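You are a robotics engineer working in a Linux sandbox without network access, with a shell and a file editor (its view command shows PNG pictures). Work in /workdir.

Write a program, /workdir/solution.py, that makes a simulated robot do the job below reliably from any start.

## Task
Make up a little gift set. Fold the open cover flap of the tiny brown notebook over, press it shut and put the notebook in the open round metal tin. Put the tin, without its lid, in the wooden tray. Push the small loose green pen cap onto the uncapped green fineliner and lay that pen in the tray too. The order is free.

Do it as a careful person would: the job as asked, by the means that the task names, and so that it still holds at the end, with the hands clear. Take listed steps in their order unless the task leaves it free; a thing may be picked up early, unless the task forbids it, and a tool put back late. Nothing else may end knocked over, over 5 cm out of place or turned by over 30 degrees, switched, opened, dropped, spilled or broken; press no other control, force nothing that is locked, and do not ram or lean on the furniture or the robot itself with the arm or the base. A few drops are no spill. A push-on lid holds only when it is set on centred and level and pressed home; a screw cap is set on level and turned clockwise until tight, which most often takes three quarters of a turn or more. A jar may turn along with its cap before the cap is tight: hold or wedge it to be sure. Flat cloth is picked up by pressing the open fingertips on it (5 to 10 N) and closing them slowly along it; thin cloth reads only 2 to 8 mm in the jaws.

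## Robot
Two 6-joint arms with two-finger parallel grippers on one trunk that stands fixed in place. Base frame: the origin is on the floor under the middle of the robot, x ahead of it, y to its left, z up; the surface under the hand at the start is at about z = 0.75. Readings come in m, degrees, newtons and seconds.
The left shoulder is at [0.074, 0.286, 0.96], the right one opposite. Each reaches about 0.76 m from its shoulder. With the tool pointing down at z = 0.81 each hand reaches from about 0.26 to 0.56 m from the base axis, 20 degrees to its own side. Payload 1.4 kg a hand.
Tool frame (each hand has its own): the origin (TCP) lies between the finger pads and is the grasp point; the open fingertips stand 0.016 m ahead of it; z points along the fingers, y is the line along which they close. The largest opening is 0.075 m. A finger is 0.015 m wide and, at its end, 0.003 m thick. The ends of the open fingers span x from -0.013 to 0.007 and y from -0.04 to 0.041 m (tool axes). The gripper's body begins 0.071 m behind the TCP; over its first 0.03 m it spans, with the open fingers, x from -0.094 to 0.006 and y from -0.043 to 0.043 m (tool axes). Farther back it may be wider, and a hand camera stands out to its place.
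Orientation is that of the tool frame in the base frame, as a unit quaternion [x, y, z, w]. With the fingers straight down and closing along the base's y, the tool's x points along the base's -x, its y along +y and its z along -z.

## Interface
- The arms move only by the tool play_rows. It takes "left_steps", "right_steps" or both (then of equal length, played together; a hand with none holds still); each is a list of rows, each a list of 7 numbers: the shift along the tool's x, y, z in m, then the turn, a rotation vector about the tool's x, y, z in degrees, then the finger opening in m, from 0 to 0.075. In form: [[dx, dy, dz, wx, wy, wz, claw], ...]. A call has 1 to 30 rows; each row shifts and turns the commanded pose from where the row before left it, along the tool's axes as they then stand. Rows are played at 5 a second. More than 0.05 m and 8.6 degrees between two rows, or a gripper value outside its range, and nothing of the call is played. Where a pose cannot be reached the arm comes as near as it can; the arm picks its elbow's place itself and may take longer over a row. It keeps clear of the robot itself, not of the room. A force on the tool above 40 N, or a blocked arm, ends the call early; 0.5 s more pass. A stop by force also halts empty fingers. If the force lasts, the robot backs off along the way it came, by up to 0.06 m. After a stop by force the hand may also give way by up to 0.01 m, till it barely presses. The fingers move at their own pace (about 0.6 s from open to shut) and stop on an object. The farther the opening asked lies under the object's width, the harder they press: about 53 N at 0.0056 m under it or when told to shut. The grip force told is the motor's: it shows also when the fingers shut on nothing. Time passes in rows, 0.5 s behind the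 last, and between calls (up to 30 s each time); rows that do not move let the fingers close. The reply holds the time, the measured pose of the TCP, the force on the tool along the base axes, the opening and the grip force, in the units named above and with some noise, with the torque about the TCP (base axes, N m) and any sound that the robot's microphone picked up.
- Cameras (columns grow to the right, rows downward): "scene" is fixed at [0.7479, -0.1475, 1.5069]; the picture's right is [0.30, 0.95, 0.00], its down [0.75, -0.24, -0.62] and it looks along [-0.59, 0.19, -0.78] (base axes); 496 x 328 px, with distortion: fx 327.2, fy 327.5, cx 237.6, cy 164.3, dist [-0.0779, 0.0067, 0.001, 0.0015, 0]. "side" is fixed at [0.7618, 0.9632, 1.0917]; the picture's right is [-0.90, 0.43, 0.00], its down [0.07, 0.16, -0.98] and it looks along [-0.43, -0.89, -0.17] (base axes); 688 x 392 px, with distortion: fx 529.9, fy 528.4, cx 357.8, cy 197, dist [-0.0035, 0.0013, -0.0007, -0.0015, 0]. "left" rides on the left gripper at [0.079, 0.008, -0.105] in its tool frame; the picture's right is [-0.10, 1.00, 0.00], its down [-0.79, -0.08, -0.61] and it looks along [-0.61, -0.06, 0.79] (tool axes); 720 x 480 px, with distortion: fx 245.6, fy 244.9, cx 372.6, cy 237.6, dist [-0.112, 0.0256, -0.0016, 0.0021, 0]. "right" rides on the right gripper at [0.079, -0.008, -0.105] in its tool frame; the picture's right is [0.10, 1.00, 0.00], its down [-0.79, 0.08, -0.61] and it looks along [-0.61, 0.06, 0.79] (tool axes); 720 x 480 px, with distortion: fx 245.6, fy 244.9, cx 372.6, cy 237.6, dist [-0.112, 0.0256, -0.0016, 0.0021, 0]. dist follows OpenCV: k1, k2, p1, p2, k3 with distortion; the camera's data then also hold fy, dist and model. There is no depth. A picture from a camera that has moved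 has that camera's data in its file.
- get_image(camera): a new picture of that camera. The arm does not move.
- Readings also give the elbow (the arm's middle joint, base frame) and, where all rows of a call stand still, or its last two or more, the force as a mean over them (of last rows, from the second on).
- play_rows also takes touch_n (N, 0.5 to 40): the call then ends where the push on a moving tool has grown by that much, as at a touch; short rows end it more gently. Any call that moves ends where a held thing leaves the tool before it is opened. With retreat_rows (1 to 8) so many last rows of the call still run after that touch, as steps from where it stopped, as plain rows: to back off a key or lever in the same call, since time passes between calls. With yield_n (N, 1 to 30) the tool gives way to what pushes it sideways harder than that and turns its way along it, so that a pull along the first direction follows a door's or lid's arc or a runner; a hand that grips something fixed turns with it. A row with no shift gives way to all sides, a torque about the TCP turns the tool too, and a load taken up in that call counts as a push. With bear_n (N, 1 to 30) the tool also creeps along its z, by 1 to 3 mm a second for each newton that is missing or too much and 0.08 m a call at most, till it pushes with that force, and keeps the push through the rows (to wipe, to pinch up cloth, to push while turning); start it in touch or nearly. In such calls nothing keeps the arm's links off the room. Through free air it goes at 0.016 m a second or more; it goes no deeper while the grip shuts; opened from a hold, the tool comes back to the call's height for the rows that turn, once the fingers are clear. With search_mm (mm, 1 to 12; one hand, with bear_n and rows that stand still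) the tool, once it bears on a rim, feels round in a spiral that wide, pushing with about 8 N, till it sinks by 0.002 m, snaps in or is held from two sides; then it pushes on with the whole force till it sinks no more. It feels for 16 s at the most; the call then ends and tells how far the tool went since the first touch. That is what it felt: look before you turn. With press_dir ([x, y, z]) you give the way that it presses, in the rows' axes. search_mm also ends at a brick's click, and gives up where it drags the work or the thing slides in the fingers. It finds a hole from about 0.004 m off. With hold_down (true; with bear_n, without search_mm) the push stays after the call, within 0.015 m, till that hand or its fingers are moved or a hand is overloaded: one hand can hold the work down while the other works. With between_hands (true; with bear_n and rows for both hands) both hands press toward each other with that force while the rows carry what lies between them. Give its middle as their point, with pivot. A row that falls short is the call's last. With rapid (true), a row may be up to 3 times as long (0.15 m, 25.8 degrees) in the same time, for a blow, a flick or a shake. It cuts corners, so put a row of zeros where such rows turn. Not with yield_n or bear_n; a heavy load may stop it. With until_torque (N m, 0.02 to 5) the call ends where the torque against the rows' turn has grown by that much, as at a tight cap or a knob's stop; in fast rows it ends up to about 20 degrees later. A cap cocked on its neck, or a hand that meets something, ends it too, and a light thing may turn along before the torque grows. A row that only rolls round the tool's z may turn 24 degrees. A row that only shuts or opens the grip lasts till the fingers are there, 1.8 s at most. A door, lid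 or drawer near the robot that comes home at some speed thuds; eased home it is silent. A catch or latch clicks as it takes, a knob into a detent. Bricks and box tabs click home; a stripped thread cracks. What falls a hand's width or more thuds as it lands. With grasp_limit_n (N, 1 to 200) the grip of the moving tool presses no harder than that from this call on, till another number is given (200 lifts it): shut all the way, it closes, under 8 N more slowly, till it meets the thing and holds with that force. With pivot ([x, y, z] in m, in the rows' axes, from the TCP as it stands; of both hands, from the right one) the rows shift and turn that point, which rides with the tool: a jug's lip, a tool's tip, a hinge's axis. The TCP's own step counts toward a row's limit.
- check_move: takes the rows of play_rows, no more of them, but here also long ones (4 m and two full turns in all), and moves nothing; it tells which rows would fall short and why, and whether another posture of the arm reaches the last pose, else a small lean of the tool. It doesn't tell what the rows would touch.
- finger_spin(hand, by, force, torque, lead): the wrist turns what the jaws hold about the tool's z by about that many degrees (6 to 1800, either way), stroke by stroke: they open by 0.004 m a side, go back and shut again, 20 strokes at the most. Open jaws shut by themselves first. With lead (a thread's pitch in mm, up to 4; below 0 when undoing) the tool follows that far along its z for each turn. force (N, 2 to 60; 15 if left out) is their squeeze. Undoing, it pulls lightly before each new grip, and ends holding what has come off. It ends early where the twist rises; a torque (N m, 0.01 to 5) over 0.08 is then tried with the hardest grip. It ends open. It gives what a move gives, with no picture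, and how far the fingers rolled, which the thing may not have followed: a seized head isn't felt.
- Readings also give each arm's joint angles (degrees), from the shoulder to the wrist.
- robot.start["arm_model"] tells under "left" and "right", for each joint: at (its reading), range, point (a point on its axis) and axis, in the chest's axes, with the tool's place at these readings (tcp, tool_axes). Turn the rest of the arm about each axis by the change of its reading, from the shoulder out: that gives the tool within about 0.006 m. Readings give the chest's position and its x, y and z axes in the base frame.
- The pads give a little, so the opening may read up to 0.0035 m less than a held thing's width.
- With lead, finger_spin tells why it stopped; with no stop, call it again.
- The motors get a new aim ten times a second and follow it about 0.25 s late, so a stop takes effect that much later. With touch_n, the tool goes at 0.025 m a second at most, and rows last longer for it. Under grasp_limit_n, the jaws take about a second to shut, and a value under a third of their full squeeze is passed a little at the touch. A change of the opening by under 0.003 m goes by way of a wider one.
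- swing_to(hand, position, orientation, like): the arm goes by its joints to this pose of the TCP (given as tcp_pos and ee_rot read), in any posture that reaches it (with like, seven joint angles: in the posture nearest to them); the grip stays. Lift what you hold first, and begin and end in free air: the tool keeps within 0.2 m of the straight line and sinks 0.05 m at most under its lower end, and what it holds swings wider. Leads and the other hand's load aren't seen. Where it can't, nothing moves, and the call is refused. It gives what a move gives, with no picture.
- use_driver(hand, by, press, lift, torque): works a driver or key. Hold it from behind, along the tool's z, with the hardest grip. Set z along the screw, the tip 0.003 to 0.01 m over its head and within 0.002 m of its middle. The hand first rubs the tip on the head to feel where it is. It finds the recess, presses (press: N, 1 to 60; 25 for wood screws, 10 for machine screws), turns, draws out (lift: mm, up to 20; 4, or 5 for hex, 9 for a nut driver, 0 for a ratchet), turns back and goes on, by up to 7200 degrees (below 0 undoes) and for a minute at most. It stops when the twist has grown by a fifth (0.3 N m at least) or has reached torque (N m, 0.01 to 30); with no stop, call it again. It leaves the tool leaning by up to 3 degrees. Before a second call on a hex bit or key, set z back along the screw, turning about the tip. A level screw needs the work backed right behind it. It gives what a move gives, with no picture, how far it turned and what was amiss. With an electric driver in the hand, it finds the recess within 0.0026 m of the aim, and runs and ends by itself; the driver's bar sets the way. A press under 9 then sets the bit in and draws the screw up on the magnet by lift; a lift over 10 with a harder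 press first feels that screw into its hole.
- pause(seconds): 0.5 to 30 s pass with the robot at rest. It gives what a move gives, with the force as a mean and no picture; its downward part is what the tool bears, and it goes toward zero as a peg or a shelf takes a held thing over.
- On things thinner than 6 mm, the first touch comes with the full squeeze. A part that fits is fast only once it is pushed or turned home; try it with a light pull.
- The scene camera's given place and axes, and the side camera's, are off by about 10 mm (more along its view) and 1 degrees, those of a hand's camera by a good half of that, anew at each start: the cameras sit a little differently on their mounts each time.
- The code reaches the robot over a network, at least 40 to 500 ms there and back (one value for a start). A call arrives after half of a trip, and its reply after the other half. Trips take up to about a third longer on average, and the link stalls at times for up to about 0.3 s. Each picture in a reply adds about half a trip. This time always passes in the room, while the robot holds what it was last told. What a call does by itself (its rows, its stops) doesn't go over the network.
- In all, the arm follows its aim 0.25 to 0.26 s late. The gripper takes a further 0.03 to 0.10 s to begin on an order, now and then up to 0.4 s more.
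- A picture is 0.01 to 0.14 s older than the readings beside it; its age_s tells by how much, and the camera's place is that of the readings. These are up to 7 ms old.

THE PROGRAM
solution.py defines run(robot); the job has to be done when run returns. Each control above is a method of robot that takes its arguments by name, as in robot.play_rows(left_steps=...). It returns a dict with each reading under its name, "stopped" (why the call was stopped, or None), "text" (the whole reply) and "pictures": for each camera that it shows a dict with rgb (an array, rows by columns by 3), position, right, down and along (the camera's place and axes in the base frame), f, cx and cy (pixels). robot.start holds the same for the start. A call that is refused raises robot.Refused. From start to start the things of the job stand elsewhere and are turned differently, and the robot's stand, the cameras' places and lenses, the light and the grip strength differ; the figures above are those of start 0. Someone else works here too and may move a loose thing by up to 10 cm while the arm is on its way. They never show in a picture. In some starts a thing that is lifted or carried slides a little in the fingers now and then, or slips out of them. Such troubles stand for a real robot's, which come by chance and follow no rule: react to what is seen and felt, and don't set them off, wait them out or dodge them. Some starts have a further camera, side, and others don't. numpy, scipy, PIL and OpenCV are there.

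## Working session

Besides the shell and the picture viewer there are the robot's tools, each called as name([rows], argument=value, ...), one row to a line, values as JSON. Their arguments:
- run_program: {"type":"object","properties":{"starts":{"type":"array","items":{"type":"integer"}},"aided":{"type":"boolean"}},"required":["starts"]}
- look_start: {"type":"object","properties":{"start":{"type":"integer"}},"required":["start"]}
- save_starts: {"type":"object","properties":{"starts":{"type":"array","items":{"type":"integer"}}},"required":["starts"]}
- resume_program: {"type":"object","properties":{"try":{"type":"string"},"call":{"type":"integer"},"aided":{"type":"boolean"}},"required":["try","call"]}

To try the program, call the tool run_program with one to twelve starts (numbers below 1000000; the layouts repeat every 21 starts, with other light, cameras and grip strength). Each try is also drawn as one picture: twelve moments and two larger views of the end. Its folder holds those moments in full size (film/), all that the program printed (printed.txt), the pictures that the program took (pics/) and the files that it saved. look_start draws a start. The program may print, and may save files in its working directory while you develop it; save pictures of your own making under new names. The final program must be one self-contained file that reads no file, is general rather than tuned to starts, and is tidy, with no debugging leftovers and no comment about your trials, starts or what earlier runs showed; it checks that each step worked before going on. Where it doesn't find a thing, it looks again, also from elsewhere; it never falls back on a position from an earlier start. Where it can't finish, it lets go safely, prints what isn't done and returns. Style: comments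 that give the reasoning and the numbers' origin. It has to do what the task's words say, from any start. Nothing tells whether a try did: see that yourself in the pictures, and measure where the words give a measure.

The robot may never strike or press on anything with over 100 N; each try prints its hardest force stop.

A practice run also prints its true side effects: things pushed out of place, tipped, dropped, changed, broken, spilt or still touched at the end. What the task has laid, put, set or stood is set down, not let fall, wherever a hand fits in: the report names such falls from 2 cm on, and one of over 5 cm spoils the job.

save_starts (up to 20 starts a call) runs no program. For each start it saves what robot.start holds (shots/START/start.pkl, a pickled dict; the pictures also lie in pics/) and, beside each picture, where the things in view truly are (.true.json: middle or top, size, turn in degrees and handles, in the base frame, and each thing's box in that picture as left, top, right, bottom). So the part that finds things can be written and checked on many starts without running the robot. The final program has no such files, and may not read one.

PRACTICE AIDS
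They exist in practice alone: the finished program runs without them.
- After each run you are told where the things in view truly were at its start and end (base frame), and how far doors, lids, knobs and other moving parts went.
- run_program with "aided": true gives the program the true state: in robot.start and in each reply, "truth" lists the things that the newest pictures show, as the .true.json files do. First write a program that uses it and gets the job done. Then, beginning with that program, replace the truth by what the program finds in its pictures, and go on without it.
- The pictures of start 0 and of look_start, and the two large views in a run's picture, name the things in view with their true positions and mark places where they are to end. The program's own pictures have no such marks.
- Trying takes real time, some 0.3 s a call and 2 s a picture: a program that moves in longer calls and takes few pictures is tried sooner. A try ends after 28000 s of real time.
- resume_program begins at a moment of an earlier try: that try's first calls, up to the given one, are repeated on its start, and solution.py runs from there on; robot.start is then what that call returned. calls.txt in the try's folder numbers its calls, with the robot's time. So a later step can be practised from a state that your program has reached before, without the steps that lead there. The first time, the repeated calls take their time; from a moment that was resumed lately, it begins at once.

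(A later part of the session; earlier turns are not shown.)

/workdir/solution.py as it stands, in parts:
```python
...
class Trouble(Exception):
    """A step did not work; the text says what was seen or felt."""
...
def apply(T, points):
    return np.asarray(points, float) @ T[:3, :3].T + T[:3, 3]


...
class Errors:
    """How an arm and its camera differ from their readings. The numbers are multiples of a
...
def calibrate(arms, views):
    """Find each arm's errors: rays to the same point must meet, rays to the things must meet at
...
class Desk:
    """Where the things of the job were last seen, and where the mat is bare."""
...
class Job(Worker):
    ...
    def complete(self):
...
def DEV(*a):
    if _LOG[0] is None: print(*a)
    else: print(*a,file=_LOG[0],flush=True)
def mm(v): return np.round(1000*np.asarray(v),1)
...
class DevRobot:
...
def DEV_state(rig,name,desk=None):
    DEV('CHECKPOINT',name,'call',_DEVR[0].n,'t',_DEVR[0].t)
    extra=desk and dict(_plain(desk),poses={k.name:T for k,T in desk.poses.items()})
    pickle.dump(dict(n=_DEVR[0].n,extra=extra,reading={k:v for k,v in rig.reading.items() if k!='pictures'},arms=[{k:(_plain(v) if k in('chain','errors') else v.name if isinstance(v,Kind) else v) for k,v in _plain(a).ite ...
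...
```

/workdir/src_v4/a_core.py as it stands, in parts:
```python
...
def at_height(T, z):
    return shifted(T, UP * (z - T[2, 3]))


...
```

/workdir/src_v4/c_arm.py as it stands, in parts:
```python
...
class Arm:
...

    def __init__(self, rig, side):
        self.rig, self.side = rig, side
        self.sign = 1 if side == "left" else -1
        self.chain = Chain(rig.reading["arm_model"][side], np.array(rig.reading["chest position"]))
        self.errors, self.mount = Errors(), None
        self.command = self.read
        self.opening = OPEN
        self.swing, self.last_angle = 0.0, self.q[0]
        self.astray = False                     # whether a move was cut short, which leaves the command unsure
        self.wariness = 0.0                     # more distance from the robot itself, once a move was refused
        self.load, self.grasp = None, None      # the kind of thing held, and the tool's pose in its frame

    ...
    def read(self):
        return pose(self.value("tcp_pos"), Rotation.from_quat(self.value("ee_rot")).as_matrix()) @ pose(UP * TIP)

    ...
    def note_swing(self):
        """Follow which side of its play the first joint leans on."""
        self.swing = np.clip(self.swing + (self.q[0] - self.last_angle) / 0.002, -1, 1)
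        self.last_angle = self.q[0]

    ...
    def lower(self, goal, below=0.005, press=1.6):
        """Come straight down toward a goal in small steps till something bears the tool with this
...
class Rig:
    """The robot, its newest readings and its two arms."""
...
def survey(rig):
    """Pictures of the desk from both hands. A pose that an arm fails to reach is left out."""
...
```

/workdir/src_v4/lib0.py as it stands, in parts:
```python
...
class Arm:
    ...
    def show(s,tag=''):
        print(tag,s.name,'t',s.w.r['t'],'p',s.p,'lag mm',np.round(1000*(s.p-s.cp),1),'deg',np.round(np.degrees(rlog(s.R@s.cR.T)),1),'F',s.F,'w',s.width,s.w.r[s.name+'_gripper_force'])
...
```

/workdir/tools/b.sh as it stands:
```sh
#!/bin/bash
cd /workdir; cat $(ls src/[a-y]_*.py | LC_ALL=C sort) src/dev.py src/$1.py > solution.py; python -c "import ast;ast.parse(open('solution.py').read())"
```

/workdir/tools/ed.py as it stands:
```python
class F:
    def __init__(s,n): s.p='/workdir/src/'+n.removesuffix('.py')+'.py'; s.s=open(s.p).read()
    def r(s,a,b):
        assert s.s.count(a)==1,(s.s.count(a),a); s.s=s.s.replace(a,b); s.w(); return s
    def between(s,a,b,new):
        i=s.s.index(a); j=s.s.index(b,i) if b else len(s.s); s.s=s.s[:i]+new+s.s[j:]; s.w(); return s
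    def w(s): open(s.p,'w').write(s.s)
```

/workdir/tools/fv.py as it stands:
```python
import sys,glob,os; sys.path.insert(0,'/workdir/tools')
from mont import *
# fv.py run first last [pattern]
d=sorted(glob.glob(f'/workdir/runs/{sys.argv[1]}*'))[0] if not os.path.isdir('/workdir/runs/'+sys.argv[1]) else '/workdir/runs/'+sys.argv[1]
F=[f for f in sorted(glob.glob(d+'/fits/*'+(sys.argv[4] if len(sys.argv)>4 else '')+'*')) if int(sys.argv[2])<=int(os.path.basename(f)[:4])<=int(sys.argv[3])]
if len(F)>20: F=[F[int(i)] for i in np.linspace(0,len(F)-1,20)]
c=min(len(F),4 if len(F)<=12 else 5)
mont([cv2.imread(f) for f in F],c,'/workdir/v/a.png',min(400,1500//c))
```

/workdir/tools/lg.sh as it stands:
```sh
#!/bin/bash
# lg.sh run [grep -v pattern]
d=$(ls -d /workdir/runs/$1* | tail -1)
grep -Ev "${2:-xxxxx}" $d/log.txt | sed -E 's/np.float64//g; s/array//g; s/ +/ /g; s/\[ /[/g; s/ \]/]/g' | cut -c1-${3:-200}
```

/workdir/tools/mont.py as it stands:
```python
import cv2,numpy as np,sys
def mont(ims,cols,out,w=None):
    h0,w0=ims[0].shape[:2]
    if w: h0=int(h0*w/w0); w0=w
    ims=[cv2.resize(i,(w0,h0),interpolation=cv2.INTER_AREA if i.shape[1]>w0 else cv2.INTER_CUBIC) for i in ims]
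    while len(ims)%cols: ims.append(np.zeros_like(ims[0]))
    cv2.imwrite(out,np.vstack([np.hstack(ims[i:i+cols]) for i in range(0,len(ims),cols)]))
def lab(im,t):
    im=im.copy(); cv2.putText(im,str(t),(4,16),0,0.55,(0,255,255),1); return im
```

```bash
cd /workdir && cat src/b_calib.py; grep -h "^calib n" runs/02[789]*/log.txt | cut -c1-130
```

```text
# ---------------------------------------------------------------- calibration

# Where the gripper itself stands in a hand's picture (pixels), with room for the mount's error.
GRIPPER_IN_VIEW = np.array([[270, 190], [470, 190], [580, 330], [540, 480], [190, 480], [140, 330]])


def features(view):
    """SIFT points as rays in the camera's axes: once from the picture as it is, and once from the
    picture laid flat on the desk, where things look alike from very different sides."""
    grey = cv2.cvtColor(view.rgb, cv2.COLOR_RGB2GRAY)
    mask = cv2.fillPoly(np.full(grey.shape, 255, np.uint8), [GRIPPER_IN_VIEW], 0)
    x, y = np.meshgrid(np.arange(0.05, 1.0, 0.0012), np.arange(-0.7, 0.6, 0.0012))
    source = view.pixels(np.stack([x, y, np.full_like(x, TABLE + 0.005)], axis=-1)).astype(np.float32)
    flat_mask = cv2.erode(sample(mask, source), np.ones((15, 15))) // 255
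    sift = cv2.SIFT_create(1200, contrastThreshold=0.015, enable_precise_upscale=True)
    sets = []
    for image, allowed in ((grey, mask), (sample(grey, source), flat_mask)):
        points, descriptors = sift.detectAndCompute(image, allowed)
        if len(points) < 10:
            sets.append(None)
            continue
        pixels = np.array([point.pt for point in points])
        sets.append((view.local_rays(pixels if image is grey else sample(source, pixels)),
                     unit(descriptors).astype(np.float32)))
    return sets


def shared_rays(first, second):
    """Pairs of rays to the same points in two pictures that agree on one camera move."""
    pairs = [np.zeros((0, 2, 3))]
    for a, b in zip(first, second):
        if a and b:
            distance = 2 - 2 * a[1] @ b[1].T
            rows = np.arange(len(distance))
            best, runner_up = np.argpartition(distance, 1, axis=1)[:, :2].T
            clear = distance[rows, best] < 0.7 ** 2 * distance[rows, runner_up]     # Lowe's ratio
            keep = clear & (distance.argmin(axis=0)[best] == rows)
            pairs.append(np.stack([a[0][keep], b[0][best[keep]]], axis=1))
    pairs = np.concatenate(pairs)
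    if len(pairs) < 12:
        return pairs[:0]
    flat = pairs[:, :, :2] / pairs[:, :, 2:]
    agree = cv2.findEssentialMat(flat[:, 0].copy(), flat[:, 1].copy(), np.eye(3), cv2.RANSAC, 0.999, 0.006)[1]
    return pairs[:0] if agree is None or agree.sum() < 10 else pairs[agree.ravel() > 0]


def fingertips(views):
    """Pixels of the two open fingertips: the peaks of the black shapes that stay in every picture."""
    still = np.median([view.rgb.max(axis=2) for view in views], axis=0).astype(np.float32)
    column, row = np.round(views[0].matrix[:2, 2]).astype(int)
    tips = []
    for left in (column - 125, column - 5):
        part = still[row - 75:row + 20, left:left + 120]
        # Eight times enlarged, the half-way grey gives the outline to a fraction of a pixel.
        large = cv2.resize(part, None, fx=8, fy=8, interpolation=cv2.INTER_CUBIC)
        dark = large < (np.percentile(part, 2) + np.median(part)) / 2
        labels, stats = cv2.connectedComponentsWithStats(dark.astype(np.uint8))[1:3]
        rows, columns = np.nonzero(labels == 1 + stats[1:, cv2.CC_STAT_AREA].argmax())
        peak = np.array([columns[rows < rows.min() + 12].mean(), rows.min()])
        tips.append((peak - 3.5) / 8 + [left, row - 75])
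    return np.array(tips)


def calibrate(arms, views):
    """Find each arm's errors: rays to the same point must meet, rays to the things must meet at
    their known heights, and the fingertips must stand in the pictures where the sheet's measures
    of the tool put them."""
    found = [features(view) for view in views]
    links = [(i, j, shared_rays(found[i], found[j])) for i in range(len(views)) for j in range(i)]
    first = np.concatenate([[i] * len(pairs) for i, _, pairs in links]).astype(int)
    second = np.concatenate([[j] * len(pairs) for _, j, pairs in links]).astype(int)
    rays = np.concatenate([pairs for _, _, pairs in links])
    own = [[view for view in views if view.side == arm.side] for arm in arms]
    tips = [fingertips(some) for some in own]
    # The corner of each fingertip nearest the camera, half-way through its 3 mm.
    corners = np.array([[0.007, -OPEN / 2 - 0.0015, 0], [0.007, OPEN / 2 + 0.0015, 0]])
    for arm, some in zip(arms, own):
        mean = np.mean([view.mount for view in some], axis=0)
        arm.mount = pose(mean[:3, 3], Rotation.from_matrix(mean[:3, :3]).as_matrix())
    count, marks = 2 * Errors.COUNT, []

    def misses(x):
        """By what angle each pair of rays misses, and each ray its thing; by how many pixels each fingertip."""
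        tip_misses = []
        for arm, some, seen, values in zip(arms, own, tips, x[:count].reshape(2, -1)):
            arm.errors = Errors(values)
            for view in some:
                view.correct(arm.errors, arm.mount)
            tip_misses.append(some[0].pixels(apply(some[0].tool, corners)) - seen)
        cameras = np.array([view.camera for view in views])
        a = np.einsum("nij,nj->ni", cameras[first, :3, :3], rays[:, 0])
        b = np.einsum("nij,nj->ni", cameras[second, :3, :3], rays[:, 1])
        base = cameras[second, :3, 3] - cameras[first, :3, 3]
        across_a, across_b = np.cross(base, a), np.cross(base, b)
        scale = np.sqrt(np.sum(across_a ** 2 + across_b ** 2, axis=1))
        places = x[count:].reshape(-1, 2)
        mark_misses = [unit(apply(inverse(view.camera), [*places[thing], height])) - ray
                       for view, ray, thing, height in marks]
        return np.sum(across_a * b, axis=1) / scale, np.ravel(mark_misses), np.ravel(tip_misses)

    def residuals(x, tolerance):
        pairs, things, pixels = misses(x)
        # Cauchy's loss: wrong pairs, and things that were moved meanwhile, count for little.
        pairs, things = [np.sign(miss) * np.sqrt(np.log1p((miss / tolerance) ** 2)) for miss in (pairs, things)]
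        return np.r_[pairs, 3 * things, 4 * pixels, 2 * x[:count]]

    def improved(x, tolerances):
        for tolerance in tolerances:    # rad; 0.002 is half a pixel
            x = least_squares(residuals, x, args=(tolerance,), x_scale="jac", max_nfev=10, ftol=1e-4).x
        misses(x)
        return x

    x = improved(np.zeros(count), (0.03, 0.006))
    for kind in (BARE_PEN, LOOSE_CAP, OPEN_BOOK, WOODEN_TRAY, TIN):
        seen = [one for view in views for one in sightings(view, kind, doubt=0.02)[:1] if one.in_sight > 0.85]
        if len(seen) > 2:
            mark = UP * TIN_HEIGHT if kind is TIN else kind.middle       # the tin is seen by its rim
            marks += [(one.view, unit(apply(inverse(one.view.camera) @ one.pose, mark)), (len(x) - count) // 2,
                       TABLE + kind.rest + mark[2]) for one in seen]
            x = np.r_[x, np.median([one.middle[:2] for one in seen], axis=0)]
    x = improved(x, (0.015, 0.005, 0.002))
    pairs, things, pixels = misses(x)
    DEV_calib(arms, x, pairs, pixels, things)
    return np.count_nonzero(np.abs(pairs) < 0.003)


calib n 1074 good 768 med mrad 1.45 tip px [-0.1 -0.2 -0.3  0.1  0.  -0.   0.1 -0.1] marks 40 [ 2.3 14.1] [ 215.5   83.3  284.7  1
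calib n 1726 good 1238 med mrad 1.5 tip px [ 0.4 -0.1 -0.6  0.3 -0.2 -0.3 -0.5  0.1] marks 49 [2.6 6.9] [ 214.1   31.2  284.4   92
calib n 1859 good 1231 med mrad 1.53 tip px [ 0.1 -0.1 -0.3  0.1  1.2  0.6 -0.1 -0.4] marks 47 [ 2.4 10.6] [ 271.2   73.1  342.8  
calib n 2094 good 1669 med mrad 1.17 tip px [ 0.2 -0.5 -0.6  0.6  0.5 -0.1 -0.2 -0.1] marks 49 [2.2 9.1] [271.1 185.1 341.5 244.5 
calib n 1731 good 1418 med mrad 0.99 tip px [-0.7 -0.4 -0.  -0.3  0.6  0.6  0.2 -0.6] marks 50 [1.9 7.7] [ 326.8   25.8  396.8   8
calib n 1043 good 796 med mrad 1.41 tip px [-0.5 -0.4  0.  -0.2  0.2 -0.  -0.2 -0. ] marks 39 [ 2.1 10.6] [ 216.2   84.9  284.8  1
calib n 1425 good 1101 med mrad 1.45 tip px [ 0.4  0.1  0.2 -0.6  0.2  0.1 -1.3  0.4] marks 50 [2.2 7.8] [ 276.6   86.7  344.3  15
calib n 1600 good 1152 med mrad 1.57 tip px [ 0.5 -0.1 -0.5  0.1 -0.5 -0.4 -0.4  0.1] marks 48 [2.6 7.8] [ 214.7   32.1  284.2   9
calib n 1668 good 1308 med mrad 1.28 tip px [-0.1 -0.2  0.5 -0.1 -0.4 -0.4 -0.9  0.4] marks 44 [ 2.4 12. ] [257.7 133.7 327.4 194.
calib n 1601 good 1331 med mrad 1.26 tip px [ 0.4 -0.1 -0.5  0.1 -0.4 -0.7 -0.9  0.4] marks 55 [2.1 5.3] [ 351.9   28.7  421.4   8
calib n 1773 good 1491 med mrad 1.05 tip px [-0.1 -0.6 -0.6  0.3 -0.2  0.1  0.3 -0.4] marks 56 [2.2 6.9] [ 335.8  121.5  407.3  18
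calib n 3174 good 2864 med mrad 0.94 tip px [-0.2 -0.7 -0.4  0.1  0.1 -0.1 -0.1 -0.1] marks 64 [1.9 6.4] [ 419.2   77.1  488.2  13
calib n 1269 good 1029 med mrad 1.09 tip px [-0.2 -0.3 -0.7  0.5  0.1  0.1  0.1 -0.1] marks 36 [2.3 5.9] [ 267.   -22.7  337.1   3
calib n 1642 good 1238 med mrad 1.42 tip px [-0.1 -0.4 -0.5  0.1 -0.2 -0.   0.5 -0.5] marks 39 [1.7 7.6] [ 228.6   74.4  299.   13
calib n 2032 good 1640 med mrad 1.08 tip px [ 0.2 -0.4 -0.5  0.4 -0.4 -0.3 -0.6 -0.1] marks 44 [1.9 7.7] [277.9 173.7 348.6 232.5 
calib n 2196 good 1819 med mrad 1.07 tip px [ 0.5 -0.  -0.  -0.3 -0.  -0.2 -1.1  0.6] marks 55 [2.2 5.9] [ 368.7   75.3  437.9  13
calib n 1902 good 1565 med mrad 1.02 tip px [-0.  -0.2 -0.  -0.2 -0.4 -0.3 -0.7  0.1] marks 50 [2.  4.3] [ 323.9   76.7  393.5  13
calib n 1242 good 915 med mrad 1.4 tip px [-0.5 -0.5 -0.7  0.4  0.2 -0.1  0.4 -0.5] marks 52 [1.9 9.3] [ 274.1   88.   342.   152.
calib n 1556 good 1222 med mrad 1.06 tip px [ 0.1 -0.5 -0.2 -0.  -0.2  0.   0.3 -0.4] marks 48 [1.8 4. ] [ 319.6   80.3  388.3  14
calib n 1704 good 1272 med mrad 1.29 tip px [-0.4 -0.7 -0.7  0.2  0.5  0.3  0.1 -0.2] marks 50 [2.3 7.1] [ 318.3   85.1  386.4  14
calib n 1760 good 1464 med mrad 0.94 tip px [-0.4 -0.3  0.7 -0.4  0.6  0.5 -1.   0.3] marks 55 [2.2 6.1] [ 315.6   84.2  384.2  14
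```

```bash
cd /workdir && cat > src/0_head.py <<'E'
"""Makes up a gift set: the notebook shut and in the tin, the tin in the tray, the pen capped and beside it.

The arms' readings are off by more than the job allows, so the hands first photograph the desk from
many sides, and the arms' errors are worked out from those pictures. After that each thing is found
by fitting its outline in a close picture, just before it is touched and again once it has been left.
A step that fails raises Trouble: the hands then set down what they hold, and that part of the job
is taken up again from what the pictures show.

Lengths are in m, forces in N and angles in rad unless a comment says otherwise. Poses are 4 x 4 matrices.
"""

E
cat > src/h_start.py <<'E'
def take_bearings(rig):
    """Calibrate the arms and map the desk. If one survey gives too little to go by, a second is added."""
    views = []
    for _ in range(2):
        views += survey(rig)
        if calibrate(rig.arms, views) > 15 * Errors.COUNT:      # pairs of rays that meet: several for each unknown
            return Desk(views)
    raise Trouble("the hands' pictures do not agree on the desk")


E
cat > src/z_run.py <<'E'
def run(robot):
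    rig = Rig(robot)
    try:
        desk = take_bearings(rig)
    except Trouble as trouble:
        print(f"Not done: any of the job; {trouble}.")
        return
    Job(rig, desk).complete()
E
cat > src/e9.py <<'E'
def run(robot):
    robot=DevRobot(robot); rig=Rig(robot)
    try:
        desk=take_bearings(rig); DEV({k.name:mm(apply(T,k.middle)) for k,T in desk.poses.items()}); DEV_state(rig,'calib',desk)
        Job(rig,desk).complete()
    except Exception: DEV(traceback.format_exc())
E
cat > tools/final.py <<'E'
import glob,re,ast,builtins
S=''.join(open(f).read() for f in sorted(glob.glob('/workdir/src/?_*.py')))
out=[]
for l in S.split('\n'):
    if l.strip().startswith('DEV'): continue
    out.append(re.sub(r'; DEV.*$','',l))
S='\n'.join(out); assert 'DEV' not in S
tree=ast.parse(S); open('/workdir/solution.py','w').write(S); open('/workdir/final.py','w').write(S)
loads={n.id for n in ast.walk(tree) if isinstance(n,ast.Name) and isinstance(n.ctx,ast.Load)}|{n.attr for n in ast.walk(tree) if isinstance(n,ast.Attribute) and isinstance(n.ctx,ast.Load)}
defs={n.name for n in ast.walk(tree) if isinstance(n,(ast.FunctionDef,ast.ClassDef))}|{n.id for n in ast.walk(tree) if isinstance(n,ast.Name) and isinstance(n.ctx,ast.Store)}|{n.attr for n in ast.walk(tree) if isinstance(n,ast.Attribute) and isinstance(n.ctx,ast.Store)}
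print('unused',sorted(defs-loads-{'_','__init__','run'}))
for f in ast.walk(tree):
    if isinstance(f,ast.FunctionDef):
        st={n.id for n in ast.walk(f) if isinstance(n,ast.Name) and isinstance(n.ctx,ast.Store)}|{a.arg for a in f.args.args}; ld={n.id for n in ast.walk(f) if isinstance(n,ast.Name) and isinstance(n.ctx,ast.Load)}
        if st-ld-{'_','self'}: print('unused local',f.name,st-ld-{'_','self'})
args={a.arg for f in ast.walk(tree) if isinstance(f,ast.arguments) for a in f.args+[x for x in(f.vararg,f.kwarg) if x]}|{h.name for h in ast.walk(tree) if isinstance(h,ast.ExceptHandler)}|{(a.asname or a.name) for i in ast.walk(tree) if isinstance(i,(ast.Import,ast.ImportFrom)) for a in i.names}
print('undefined',{n.id for n in ast.walk(tree) if isinstance(n,ast.Name)}-defs-args-set(dir(builtins)))
print(len(out),'lines; longer than 120:',sum(len(l)>120 for l in out),'max',max(map(len,out)))
E
python - <<'E'
exec(open('/workdir/tools/ed.py').read())
f=F('c_arm.py')
f.between("            self.reading = self.robot.play_rows(**steps","                for arm in rows:\n                    arm.astray","""            try:
                self.reading = self.robot.play_rows(**steps, **options)
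                reason = self.reading["stopped"] or next((key for key in self.reading if "out of reach" in key), None)
            except self.robot.Refused as refusal:
                reason = f"it was refused: {refusal}"
            self.sounds += str(self.reading.get("heard") or "")
            for arm in self.arms:
                arm.note_swing()
            if reason:
""")
E
python tools/final.py; tools/b.sh e9; sed -i 's/V=\[unview(d) for d in pickle.load(open(glob.glob(f.{R_(run)}\/\*_survey.pkl.)\[0\],.rb.))\]/V=load_views(run,"0[0-4]*")[:20]/' tools/off.py; grep -n "V=load" tools/off.py
```

```text
unused []
unused local stroke_cover {'short'}
undefined set()
1939 lines; longer than 120: 17 max 141
9:    V=load_views(run,"0[0-4]*")[:20]
```

```bash
cd /workdir && python - <<'E'
exec(open('/workdir/tools/ed.py').read())
f=F('g_steps.py')
f.r("        short = arm.lower(at_height(stroke","        arm.lower(at_height(stroke").r('        DEV("pressed", mm(short))\n','')
E
python tools/final.py; tools/b.sh e9
```

```text
unused []
undefined set()
1939 lines; longer than 120: 17 max 141
```

run_program(starts=[18,21,22,23,24,25], aided=true)

```text
start 18: the program ran to its end; ended at 453 s after 324 calls; force stops 0; side effects: none; picture: runs/033_start18/film.png
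truly, at the start (base frame, m): tiny notebook cover middle [0.42, -0.163, 0.764], turned to 131.4 degrees (shut 0.0, open 180.0); tiny notebook middle [0.42, -0.134, 0.753], turned -90.0 degrees; round tin middle [0.362, -0.014, 0.764], turned -108.0 degrees; wooden display tray middle [0.581, 0.02, 0.759], turned -89.0 degrees; fineliner pen middle [0.319, 0.08, 0.755], turned -90.0 degrees; eighth tiny notebook leaf middle [0.42, -0.134, 0.756], turned to 0.0 degrees (shut 0.0, open 180.0); pen cap middle [0.391, 0.141, 0.756], turned -45.0 degrees; tiny notebook charm middle [0.451, -0.156, 0.755], turned to 0.0 degrees (shut -70.0, open 70.0); pen cap middle [0.625, -0.256, 0.756], turned -123.0 degrees; pen cap middle [0.628, -0.275, 0.756], turned -134.0 degrees; fineliner pen middle [0.634, -0.297, 0.755], turned 45.0 degrees; pen cap middle [0.633, -0.316, 0.756], turned -150.0 degrees; twelfth tiny sketchbook leaf middle [0.605, -0.387, 0.759], turned to 6.8 degrees (shut 0.0, open 180.0); tiny sketchbook middle [0.605, -0.386, 0.753], turned -89.0 degrees
truly, at the end (base frame, m): tiny notebook cover middle [0.57, 0.082, 0.768], turned to -0.0 degrees (shut 0.0, open 180.0); tiny notebook middle [0.57, 0.081, 0.764], turned -116.0 degrees; round tin middle [0.572, 0.077, 0.768], turned -131.0 degrees; wooden display tray middle [0.575, 0.026, 0.759], turned -87.0 degrees; fineliner pen middle [0.583, -0.003, 0.76], turned -31.0 degrees; thirteenth tiny sketchbook leaf middle [0.605, -0.41, 0.769], turned to 111.0 degrees (shut 0.0, open 180.0); tiny sketchbook cover middle [0.605, -0.415, 0.766], turned to 126.2 degrees (shut 0.0, open 180.0); twelfth tiny sketchbook leaf middle [0.605, -0.387, 0.759], turned to 6.8 degrees (shut 0.0, open 180.0);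 eleventh tiny sketchbook leaf middle [0.604, -0.387, 0.758], turned to 4.7 degrees (shut 0.0, open 180.0); tenth tiny sketchbook leaf middle [0.605, -0.387, 0.757], turned to 3.2 degrees (shut 0.0, open 180.0); ninth tiny sketchbook leaf middle [0.605, -0.387, 0.757], turned to 2.2 degrees (shut 0.0, open 180.0); eighth tiny sketchbook leaf middle [0.604, -0.387, 0.756], turned to 1.2 degrees (shut 0.0, open 180.0); sixth tiny sketchbook leaf middle [0.604, -0.386, 0.755], turned to 0.2 degrees (shut 0.0, open 180.0); tiny sketchbook middle [0.605, -0.386, 0.753], turned -89.0 degrees; coral pen button middle [0.587, -0.547, 0.755], slid to -0.0 (shut 0.0, open 0.006); cobalt gel pen middle [0.629, -0.457, 0.757], turned 151.0 degrees
truly, parts that move: tiny notebook cover turns from 0 (shut) to 180 (open) degrees: 131.4 at the start, -0 to 131.4 on the way, -0 at the end; eighth tiny notebook leaf turns from 0 (shut) to 180 (open) degrees: 0 at the start, 0 to 0 on the way, -0 at the end; tiny notebook charm turns from -70 (shut) to 70 (open) degrees: 0 at the start, -70 to 0.8 on the way, -44.5 at the end; twelfth tiny sketchbook leaf turns from 0 (shut) to 180 (open) degrees: 6.8 at the start, 6.8 to 6.8 on the way, 6.8 at the end; thirteenth tiny sketchbook leaf turns from 0 (shut) to 180 (open) degrees: 111 at the start, 111 to 111 on the way, 111 at the end; tiny sketchbook cover turns from 0 (shut) to 180 (open) degrees: 126.2 at the start, 126.2 to 126.2 on the way, 126.2 at the end; eleventh tiny sketchbook leaf turns from 0 (shut) to 180 (open) degrees: 4.7 at the start, 4.7 to 4.7 on the way, 4.7 at the end; tenth tiny sketchbook leaf turns from 0 (shut) to 180 (open) degrees: 3.2 at the start, 3.2 to 3.2 on the way, 3.2 at the end
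Done: the shut notebook in the tin, in the tray.
Done: the capped pen in the tray.

start 21: the program ran to its end; ended at 1055 s after 801 calls; force stops 0; side effects: fineliner green/cap is still touched; picture: runs/033_start21/film.png
truly, at the start (base frame, m): tiny notebook cover middle [0.32, -0.163, 0.764], turned to 131.4 degrees (shut 0.0, open 180.0); tiny notebook middle [0.32, -0.134, 0.753], turned -90.0 degrees; round tin middle [0.214, -0.083, 0.764], turned -163.0 degrees; wooden display tray middle [0.486, 0.073, 0.759], turned 86.0 degrees; fineliner pen middle [0.219, 0.08, 0.755], turned -90.0 degrees; pen cap middle [0.291, 0.141, 0.756], turned -45.0 degrees; tiny notebook charm middle [0.351, -0.156, 0.755], turned to 0.0 degrees (shut -70.0, open 70.0); eighth tiny notebook leaf middle [0.32, -0.134, 0.756], turned to 0.0 degrees (shut 0.0, open 180.0); pen cap middle [0.525, -0.256, 0.756], turned -123.0 degrees; pen cap middle [0.528, -0.275, 0.756], turned -134.0 degrees; fineliner pen middle [0.534, -0.297, 0.755], turned 45.0 degrees; pen cap middle [0.533, -0.316, 0.756], turned -150.0 degrees; twelfth tiny sketchbook leaf middle [0.505, -0.387, 0.759], turned to 6.8 degrees (shut 0.0, open 180.0); eleventh tiny sketchbook leaf middle [0.504, -0.387, 0.758], turned to 4.7 degrees (shut 0.0, open 180.0); tiny sketchbook middle [0.505, -0.386, 0.753], turned -89.0 degrees; thirteenth tiny sketchbook leaf middle [0.505, -0.41, 0.769], turned to 111.0 degrees (shut 0.0, open 180.0)
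truly, at the end (base frame, m): tiny notebook cover middle [0.5, 0.016, 0.768], turned to 0.0 degrees (shut 0.0, open 180.0); tiny notebook middle [0.499, 0.016, 0.764], turned 154.0 degrees; round tin middle [0.494, 0.015, 0.768], turned 99.0 degrees; wooden display tray middle [0.488, 0.071, 0.759], turned 86.0 degrees; fineliner pen middle [0.435, -0.244, 0.755], turned 29.0 degrees; pen cap middle [0.326, -0.108, 0.803], turned 33.0 degrees; tiny notebook charm middle [0.467, -0.001, 0.764], turned to -47.0 degrees (shut -70.0, open 70.0); eighth tiny notebook leaf middle [0.499, 0.017, 0.767], turned to -0.0 degrees (shut 0.0, open 180.0); first tiny notebook leaf middle [0.498, 0.016, 0.763], turned to -0.0 degrees (shut 0.0, open 180.0); pen cap middle [0.525, -0.256, 0.756], turned -123.0 degrees; pen cap middle [0.528, -0.275, 0.756], turned -134.0 degrees; fineliner pen middle [0.534, -0.297, 0.755], turned 45.0 degrees; pen cap middle [0.533, -0.316, 0.756], turned -150.0 degrees; paint dish middle [0.615, 0.0, 0.757], turned -90.0 degrees; fineliner pen middle [0.572, -0.287, 0.755], turned -123.0 degrees; fineliner pen middle [0.568, -0.315, 0.755], turned -134.0 degrees
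truly, parts that move: tiny notebook cover turns from 0 (shut) to 180 (open) degrees: 131.4 at the start, -0 to 131.4 on the way, 0 at the end; tiny notebook charm turns from -70 (shut) to 70 (open) degrees: 0 at the start, -70 to 1.3 on the way, -47 at the end; eighth tiny notebook leaf turns from 0 (shut) to 180 (open) degrees: 0 at the start, 0 to 0 on the way, -0 at the end; twelfth tiny sketchbook leaf turns from 0 (shut) to 180 (open) degrees: 6.8 at the start, 6.8 to 6.8 on the way, 6.8 at the end; eleventh tiny sketchbook leaf turns from 0 (shut) to 180 (open) degrees: 4.7 at the start, 4.7 to 4.7 on the way, 4.7 at the end; thirteenth tiny sketchbook leaf turns from 0 (shut) to 180 (open) degrees: 111 at the start, 111 to 111 on the way, 111 at the end; fourteenth tiny sketchbook leaf turns from 0 (shut) to 180 (open) degrees: 114 at the start, 114 to 114 on the way, 114 at the end; tiny sketchbook cover turns from 0 (shut) to 180 (open) degrees: 126.2 at the start, 126.2 to 126.2 on the way, 126.2 at the end
Setback: the cap is not to be seen in the left hand.
Setback: the cap is not to be seen in the left hand.
Setback: the cap is not to be seen in the left hand.
Setback: the cap is not to be seen in the left hand.
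Setback: the cap is not to be seen in the left hand.
Setback: the cap is not to be seen in the left hand.

start 22: the program ran to its end; ended at 476 s after 296 calls; force stops 0; side effects: none; picture: runs/033_start22/film.png
truly, at the start (base frame, m): tiny notebook cover middle [0.37, -0.163, 0.764], turned to 131.4 degrees (shut 0.0, open 180.0); tiny notebook middle [0.37, -0.134, 0.753], turned -90.0 degrees; round tin middle [0.293, -0.035, 0.764], turned -34.0 degrees; wooden display tray middle [0.534, 0.061, 0.759], turned -87.0 degrees; fineliner pen middle [0.269, 0.08, 0.755], turned -90.0 degrees; pen cap middle [0.341, 0.141, 0.756], turned -45.0 degrees; eighth tiny notebook leaf middle [0.37, -0.134, 0.756], turned to 0.0 degrees (shut 0.0, open 180.0); tiny notebook charm middle [0.401, -0.156, 0.755], turned to 0.0 degrees (shut -70.0, open 70.0); pen cap middle [0.575, -0.256, 0.756], turned -123.0 degrees; pen cap middle [0.578, -0.275, 0.756], turned -134.0 degrees; fineliner pen middle [0.584, -0.297, 0.755], turned 45.0 degrees; pen cap middle [0.583, -0.316, 0.756], turned -150.0 degrees; art brush middle [0.63, 0.15, 0.755], turned -90.0 degrees; twelfth tiny sketchbook leaf middle [0.555, -0.387, 0.759], turned to 6.8 degrees (shut 0.0, open 180.0); eleventh tiny sketchbook leaf middle [0.554, -0.387, 0.758], turned to 4.7 degrees (shut 0.0, open 180.0)
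truly, at the end (base frame, m): tiny notebook cover middle [0.55, 0.116, 0.768], turned to -0.0 degrees (shut 0.0, open 180.0); tiny notebook middle [0.549, 0.116, 0.764], turned 146.0 degrees; round tin middle [0.544, 0.116, 0.768], turned 180.0 degrees; wooden display tray middle [0.536, 0.061, 0.759], turned -87.0 degrees; fineliner pen middle [0.539, 0.039, 0.76], turned -145.0 degrees; thirteenth tiny sketchbook leaf middle [0.555, -0.41, 0.769], turned to 111.0 degrees (shut 0.0, open 180.0); tiny sketchbook cover middle [0.555, -0.415, 0.766], turned to 126.2 degrees (shut 0.0, open 180.0); twelfth tiny sketchbook leaf middle [0.555, -0.387, 0.759], turned to 6.8 degrees (shut 0.0, open 180.0); eleventh tiny sketchbook leaf middle [0.554, -0.387, 0.758], turned to 4.7 degrees (shut 0.0, open 180.0); tiny sketchbook middle [0.555, -0.386, 0.753], turned -89.0 degrees; cobalt gel pen middle [0.579, -0.457, 0.757], turned 151.0 degrees; tiny sketchbook charm middle [0.585, -0.408, 0.755], turned to 0.0 degrees (shut -70.0, open 70.0); pen cap middle [0.583, -0.316, 0.756], turned -150.0 degrees; gel pen middle [0.582, -0.495, 0.757], turned 138.0 degrees; fineliner pen middle [0.584, -0.297, 0.755], turned 45.0 degrees; pen cap middle [0.578, -0.275, 0.756], turned -134.0 degrees
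truly, parts that move: tiny notebook cover turns from 0 (shut) to 180 (open) degrees: 131.4 at the start, -0 to 131.4 on the way, -0 at the end; eighth tiny notebook leaf turns from 0 (shut) to 180 (open) degrees: 0 at the start, 0 to 0 on the way, -0 at the end; tiny notebook charm turns from -70 (shut) to 70 (open) degrees: 0 at the start, -70 to 1.1 on the way, -46.3 at the end; twelfth tiny sketchbook leaf turns from 0 (shut) to 180 (open) degrees: 6.8 at the start, 6.8 to 6.8 on the way, 6.8 at the end; eleventh tiny sketchbook leaf turns from 0 (shut) to 180 (open) degrees: 4.7 at the start, 4.7 to 4.7 on the way, 4.7 at the end; thirteenth tiny sketchbook leaf turns from 0 (shut) to 180 (open) degrees: 111 at the start, 111 to 111 on the way, 111 at the end; tiny sketchbook cover turns from 0 (shut) to 180 (open) degrees: 126.2 at the start, 126.2 to 126.2 on the way, 126.2 at the end; tiny sketchbook charm turns from -70 (shut) to 70 (open) degrees: 0 at the start, 0 to 0 on the way, 0 at the end
Done: the shut notebook in the tin, in the tray.
Done: the capped pen in the tray.

start 23: the program ran to its end; ended at 417 s after 308 calls; force stops 0; side effects: none; picture: runs/033_start23/film.png
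truly, at the start (base frame, m): tiny notebook cover middle [0.37, -0.263, 0.764], turned to 131.4 degrees (shut 0.0, open 180.0); tiny notebook middle [0.37, -0.234, 0.753], turned -90.0 degrees; round tin middle [0.334, -0.103, 0.764], turned -141.0 degrees; wooden display tray middle [0.504, -0.04, 0.759], turned -88.0 degrees; fineliner pen middle [0.269, -0.02, 0.755], turned -90.0 degrees; pen cap middle [0.341, 0.041, 0.756], turned -45.0 degrees; eighth tiny notebook leaf middle [0.37, -0.234, 0.756], turned to 0.0 degrees (shut 0.0, open 180.0); tiny notebook charm middle [0.401, -0.256, 0.755], turned to 0.0 degrees (shut -70.0, open 70.0); pen cap middle [0.575, -0.356, 0.756], turned -123.0 degrees; pen cap middle [0.578, -0.375, 0.756], turned -134.0 degrees; fineliner pen middle [0.584, -0.397, 0.755], turned 45.0 degrees; pen cap middle [0.583, -0.416, 0.756], turned -150.0 degrees; art brush middle [0.63, 0.05, 0.755], turned -90.0 degrees; twelfth tiny sketchbook leaf middle [0.555, -0.487, 0.759], turned to 6.8 degrees (shut 0.0, open 180.0); eleventh tiny sketchbook leaf middle [0.554, -0.487, 0.758], turned to 4.7 degrees (shut 0.0, open 180.0); tiny sketchbook middle [0.555, -0.486, 0.753], turned -89.0 degrees
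truly, at the end (base frame, m): tiny notebook cover middle [0.518, -0.09, 0.768], turned to -0.0 degrees (shut 0.0, open 180.0); tiny notebook middle [0.518, -0.091, 0.764], turned -155.0 degrees; round tin middle [0.516, -0.096, 0.768], turned 148.0 degrees; wooden display tray middle [0.505, -0.041, 0.759], turned -88.0 degrees; fineliner pen middle [0.507, -0.017, 0.76], turned -29.0 degrees; twelfth tiny sketchbook leaf middle [0.555, -0.487, 0.759], turned to 6.8 degrees (shut 0.0, open 180.0); eleventh tiny sketchbook leaf middle [0.554, -0.487, 0.758], turned to 4.7 degrees (shut 0.0, open 180.0); thirteenth tiny sketchbook leaf middle [0.555, -0.51, 0.769], turned to 111.0 degrees (shut 0.0, open 180.0); tenth tiny sketchbook leaf middle [0.555, -0.487, 0.757], turned to 3.2 degrees (shut 0.0, open 180.0); ninth tiny sketchbook leaf middle [0.555, -0.486, 0.757], turned to 2.2 degrees (shut 0.0, open 180.0); eighth tiny sketchbook leaf middle [0.554, -0.486, 0.756], turned to 1.2 degrees (shut 0.0, open 180.0); seventh tiny sketchbook leaf middle [0.555, -0.486, 0.755], turned to 0.7 degrees (shut 0.0, open 180.0); sixth tiny sketchbook leaf middle [0.554, -0.486, 0.755], turned to 0.2 degrees (shut 0.0, open 180.0); fifth tiny sketchbook leaf middle [0.555, -0.486, 0.754], turned to -0.0 degrees (shut 0.0, open 180.0); fourth tiny sketchbook leaf middle [0.555, -0.486, 0.754], turned to -0.0 degrees (shut 0.0, open 180.0); third tiny sketchbook leaf middle [0.554, -0.486, 0.753], turned to -0.0 degrees (shut 0.0, open 180.0)
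truly, parts that move: tiny notebook cover turns from 0 (shut) to 180 (open) degrees: 131.4 at the start, -0 to 131.4 on the way, -0 at the end; eighth tiny notebook leaf turns from 0 (shut) to 180 (open) degrees: 0 at the start, 0 to 0 on the way, -0 at the end; tiny notebook charm turns from -70 (shut) to 70 (open) degrees: 0 at the start, -70 to 1.4 on the way, -45 at the end; twelfth tiny sketchbook leaf turns from 0 (shut) to 180 (open) degrees: 6.8 at the start, 6.8 to 6.8 on the way, 6.8 at the end; eleventh tiny sketchbook leaf turns from 0 (shut) to 180 (open) degrees: 4.7 at the start, 4.7 to 4.7 on the way, 4.7 at the end; thirteenth tiny sketchbook leaf turns from 0 (shut) to 180 (open) degrees: 111 at the start, 111 to 111 on the way, 111 at the end; tiny sketchbook cover turns from 0 (shut) to 180 (open) degrees: 126.2 at the start, 126.2 to 126.2 on the way, 126.2 at the end; fifth tiny notebook leaf turns from 0 (shut) to 180 (open) degrees: 0 at the start, 0 to 0 on the way, -0 at the end
Done: the shut notebook in the tin, in the tray.
Done: the capped pen in the tray.

start 24: the program ran to its end; ended at 514 s after 308 calls; force stops 0; side effects: none; picture: runs/033_start24/film.png
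truly, at the start (base frame, m): tiny notebook cover middle [0.37, -0.113, 0.764], turned to 131.4 degrees (shut 0.0, open 180.0); tiny notebook middle [0.37, -0.084, 0.753], turned -90.0 degrees; round tin middle [0.263, 0.035, 0.764], turned 101.0 degrees; wooden display tray middle [0.515, 0.129, 0.759], turned 91.0 degrees; fineliner pen middle [0.269, 0.13, 0.755], turned -90.0 degrees; pen cap middle [0.341, 0.191, 0.756], turned -45.0 degrees; eighth tiny notebook leaf middle [0.37, -0.084, 0.756], turned to 0.0 degrees (shut 0.0, open 180.0); tiny notebook charm middle [0.401, -0.106, 0.755], turned to 0.0 degrees (shut -70.0, open 70.0); pen cap middle [0.575, -0.206, 0.756], turned -123.0 degrees; pen cap middle [0.578, -0.225, 0.756], turned -134.0 degrees; fineliner pen middle [0.584, -0.247, 0.755], turned 45.0 degrees; pen cap middle [0.583, -0.266, 0.756], turned -150.0 degrees; twelfth tiny sketchbook leaf middle [0.555, -0.337, 0.759], turned to 6.8 degrees (shut 0.0, open 180.0); eleventh tiny sketchbook leaf middle [0.554, -0.337, 0.758], turned to 4.7 degrees (shut 0.0, open 180.0); tiny sketchbook middle [0.555, -0.336, 0.753], turned -89.0 degrees; art brush middle [0.63, 0.2, 0.755], turned -90.0 degrees
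truly, at the end (base frame, m): tiny notebook cover middle [0.53, 0.067, 0.768], turned to -0.0 degrees (shut 0.0, open 180.0); tiny notebook middle [0.53, 0.068, 0.764], turned 42.0 degrees; round tin middle [0.529, 0.073, 0.768], turned -38.0 degrees; wooden display tray middle [0.516, 0.128, 0.759], turned 93.0 degrees; fineliner pen middle [0.519, 0.148, 0.76], turned 150.0 degrees; thirteenth tiny sketchbook leaf middle [0.555, -0.36, 0.769], turned to 111.0 degrees (shut 0.0, open 180.0); fourteenth tiny sketchbook leaf middle [0.555, -0.362, 0.768], turned to 114.0 degrees (shut 0.0, open 180.0); tiny sketchbook cover middle [0.555, -0.365, 0.766], turned to 126.2 degrees (shut 0.0, open 180.0); twelfth tiny sketchbook leaf middle [0.555, -0.337, 0.759], turned to 6.8 degrees (shut 0.0, open 180.0); tiny sketchbook middle [0.555, -0.336, 0.753], turned -89.0 degrees; cobalt gel pen middle [0.579, -0.407, 0.757], turned 151.0 degrees; gel pen middle [0.582, -0.445, 0.757], turned 138.0 degrees; pen cap middle [0.583, -0.266, 0.756], turned -150.0 degrees; navy gel pen middle [0.611, -0.444, 0.756], turned -44.0 degrees; light gel pen middle [0.607, -0.47, 0.756], turned -47.0 degrees; pen cap middle [0.547, 0.197, 0.761], turned 150.0 degrees
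truly, parts that move: tiny notebook cover turns from 0 (shut) to 180 (open) degrees: 131.4 at the start, -0 to 131.4 on the way, -0 at the end; eighth tiny notebook leaf turns from 0 (shut) to 180 (open) degrees: 0 at the start, 0 to 0 on the way, -0 at the end; tiny notebook charm turns from -70 (shut) to 70 (open) degrees: 0 at the start, -70 to 0.8 on the way, -47.3 at the end; twelfth tiny sketchbook leaf turns from 0 (shut) to 180 (open) degrees: 6.8 at the start, 6.8 to 6.8 on the way, 6.8 at the end; eleventh tiny sketchbook leaf turns from 0 (shut) to 180 (open) degrees: 4.7 at the start, 4.7 to 4.7 on the way, 4.7 at the end; thirteenth tiny sketchbook leaf turns from 0 (shut) to 180 (open) degrees: 111 at the start, 111 to 111 on the way, 111 at the end; tiny sketchbook cover turns from 0 (shut) to 180 (open) degrees: 126.2 at the start, 126.2 to 126.2 on the way, 126.2 at the end; tenth tiny sketchbook leaf turns from 0 (shut) to 180 (open) degrees: 3.2 at the start, 3.2 to 3.2 on the way, 3.2 at the end
Done: the shut notebook in the tin, in the tray.
Done: the capped pen in the tray.

start 25: the program ran to its end; ended at 484 s after 346 calls; force stops 0; side effects: none; picture: runs/033_start25/film.png
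truly, at the start (base frame, m): tiny notebook cover middle [0.37, -0.163, 0.764], turned to 131.4 degrees (shut 0.0, open 180.0); tiny notebook middle [0.37, -0.134, 0.753], turned -90.0 degrees; round tin middle [0.253, -0.094, 0.764], turned 134.0 degrees; wooden display tray middle [0.521, 0.119, 0.759], turned -86.0 degrees; fineliner pen middle [0.269, 0.08, 0.755], turned -90.0 degrees; eighth tiny notebook leaf middle [0.37, -0.134, 0.756], turned to 0.0 degrees (shut 0.0, open 180.0); tiny notebook charm middle [0.401, -0.156, 0.755], turned to 0.0 degrees (shut -70.0, open 70.0); pen cap middle [0.341, 0.141, 0.756], turned -45.0 degrees; pen cap middle [0.575, -0.256, 0.756], turned -123.0 degrees; pen cap middle [0.578, -0.275, 0.756], turned -134.0 degrees; fineliner pen middle [0.584, -0.297, 0.755], turned 45.0 degrees; pen cap middle [0.583, -0.316, 0.756], turned -150.0 degrees; twelfth tiny sketchbook leaf middle [0.555, -0.387, 0.759], turned to 6.8 degrees (shut 0.0, open 180.0); tiny sketchbook middle [0.555, -0.386, 0.753], turned -89.0 degrees; thirteenth tiny sketchbook leaf middle [0.555, -0.41, 0.769], turned to 111.0 degrees (shut 0.0, open 180.0); tiny sketchbook cover middle [0.555, -0.415, 0.766], turned to 126.2 degrees (shut 0.0, open 180.0)
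truly, at the end (base frame, m): tiny notebook cover middle [0.536, 0.176, 0.768], turned to -0.0 degrees (shut 0.0, open 180.0); tiny notebook middle [0.535, 0.176, 0.764], turned 124.0 degrees; round tin middle [0.53, 0.177, 0.768], turned -48.0 degrees; wooden display tray middle [0.523, 0.121, 0.759], turned -86.0 degrees; fineliner pen middle [0.528, 0.099, 0.76], turned -144.0 degrees; thirteenth tiny sketchbook leaf middle [0.555, -0.41, 0.769], turned to 111.0 degrees (shut 0.0, open 180.0); fourteenth tiny sketchbook leaf middle [0.555, -0.412, 0.768], turned to 114.0 degrees (shut 0.0, open 180.0); tiny sketchbook cover middle [0.555, -0.415, 0.766], turned to 126.2 degrees (shut 0.0, open 180.0); twelfth tiny sketchbook leaf middle [0.555, -0.387, 0.759], turned to 6.8 degrees (shut 0.0, open 180.0); tiny sketchbook middle [0.555, -0.386, 0.753], turned -89.0 degrees; cobalt gel pen middle [0.579, -0.457, 0.757], turned 151.0 degrees; pen cap middle [0.583, -0.316, 0.756], turned -150.0 degrees; fineliner pen middle [0.584, -0.297, 0.755], turned 45.0 degrees; pen cap middle [0.578, -0.275, 0.756], turned -134.0 degrees; gel pen middle [0.582, -0.495, 0.757], turned 138.0 degrees; pen cap middle [0.575, -0.256, 0.756], turned -123.0 degrees
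truly, parts that move: tiny notebook cover turns from 0 (shut) to 180 (open) degrees: 131.4 at the start, -0 to 131.4 on the way, -0 at the end; eighth tiny notebook leaf turns from 0 (shut) to 180 (open) degrees: 0 at the start, 0 to 0 on the way, -0 at the end; tiny notebook charm turns from -70 (shut) to 70 (open) degrees: 0 at the start, -70 to 1.5 on the way, -44.3 at the end; twelfth tiny sketchbook leaf turns from 0 (shut) to 180 (open) degrees: 6.8 at the start, 6.8 to 6.8 on the way, 6.8 at the end; thirteenth tiny sketchbook leaf turns from 0 (shut) to 180 (open) degrees: 111 at the start, 111 to 111 on the way, 111 at the end; tiny sketchbook cover turns from 0 (shut) to 180 (open) degrees: 126.2 at the start, 126.2 to 126.2 on the way, 126.2 at the end; coral pen button slides from 0 (shut) to 6 (open) mm: -0 at the start, -0 to -0 on the way, -0 at the end; eleventh tiny sketchbook leaf turns from 0 (shut) to 180 (open) degrees: 4.7 at the start, 4.7 to 4.7 on the way, 4.7 at the end
Done: the shut notebook in the tin, in the tray.
Done: the capped pen in the tray.
```

```bash
cd /workdir && tools/lg.sh 033_start21 'xxxx' 150 | grep -B4 "TROUBLE" | grep -E "fit.*cap" | head -12; python tools/fv.py 033_start21 230 800 _cap.jpg
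```

```text
 fit[285] left cap [357.7 -199.7 800.] yaw -157.4 tilt [-1.4 65.2] par 0.0 sc 0.69 0.65
 fit[285] right cap [357.6 -199.3 796.7] yaw -153.9 tilt [-0.5 28.6] par 0.0 sc 0.14 0.52
 fit[372] left cap [360.6 -197.7 799.5] yaw -156.4 tilt [-0.8 76.] par 0.0 sc 0.71 0.72
 fit[372] right cap [361.9 -196.4 797.8] yaw -154.0 tilt [0.4 42.3] par 0.0 sc 0.35 0.66
 fit[466] left cap [359.7 -198.4 796.] yaw -153.4 tilt [1.1 67.6] par 0.0 sc 0.71 0.68
 fit[466] right cap [359.8 -196.1 793.9] yaw -154.0 tilt [0.6 33.7] par 0.0 sc 0.21 0.66
 fit[557] left cap [361. -199. 797.5] yaw -156.6 tilt [-0.5 65.4] par 0.0 sc 0.72 0.67
 fit[557] right cap [361.3 -196.4 794.2] yaw -154.8 tilt [0.1 50.2] par 0.0 sc 0.23 0.74
 fit[647] left cap [360.6 -199.9 796.] yaw -156.1 tilt [-0.3 64.7] par 0.0 sc 0.72 0.7
 fit[647] right cap [361. -194.8 789.9] yaw -155.5 tilt [0.4 -31.7] par 0.0 sc 0.32 0.73
 fit[739] left cap [359.1 -193.8 804.5] yaw -157.0 tilt [5.6 26.8] par 0.0 sc 0.58 0.73
 fit[739] right cap [356.7 -190.5 800.1] yaw -155.2 tilt [1.6 -64.5] par 0.0 sc 0.31 0.5
```

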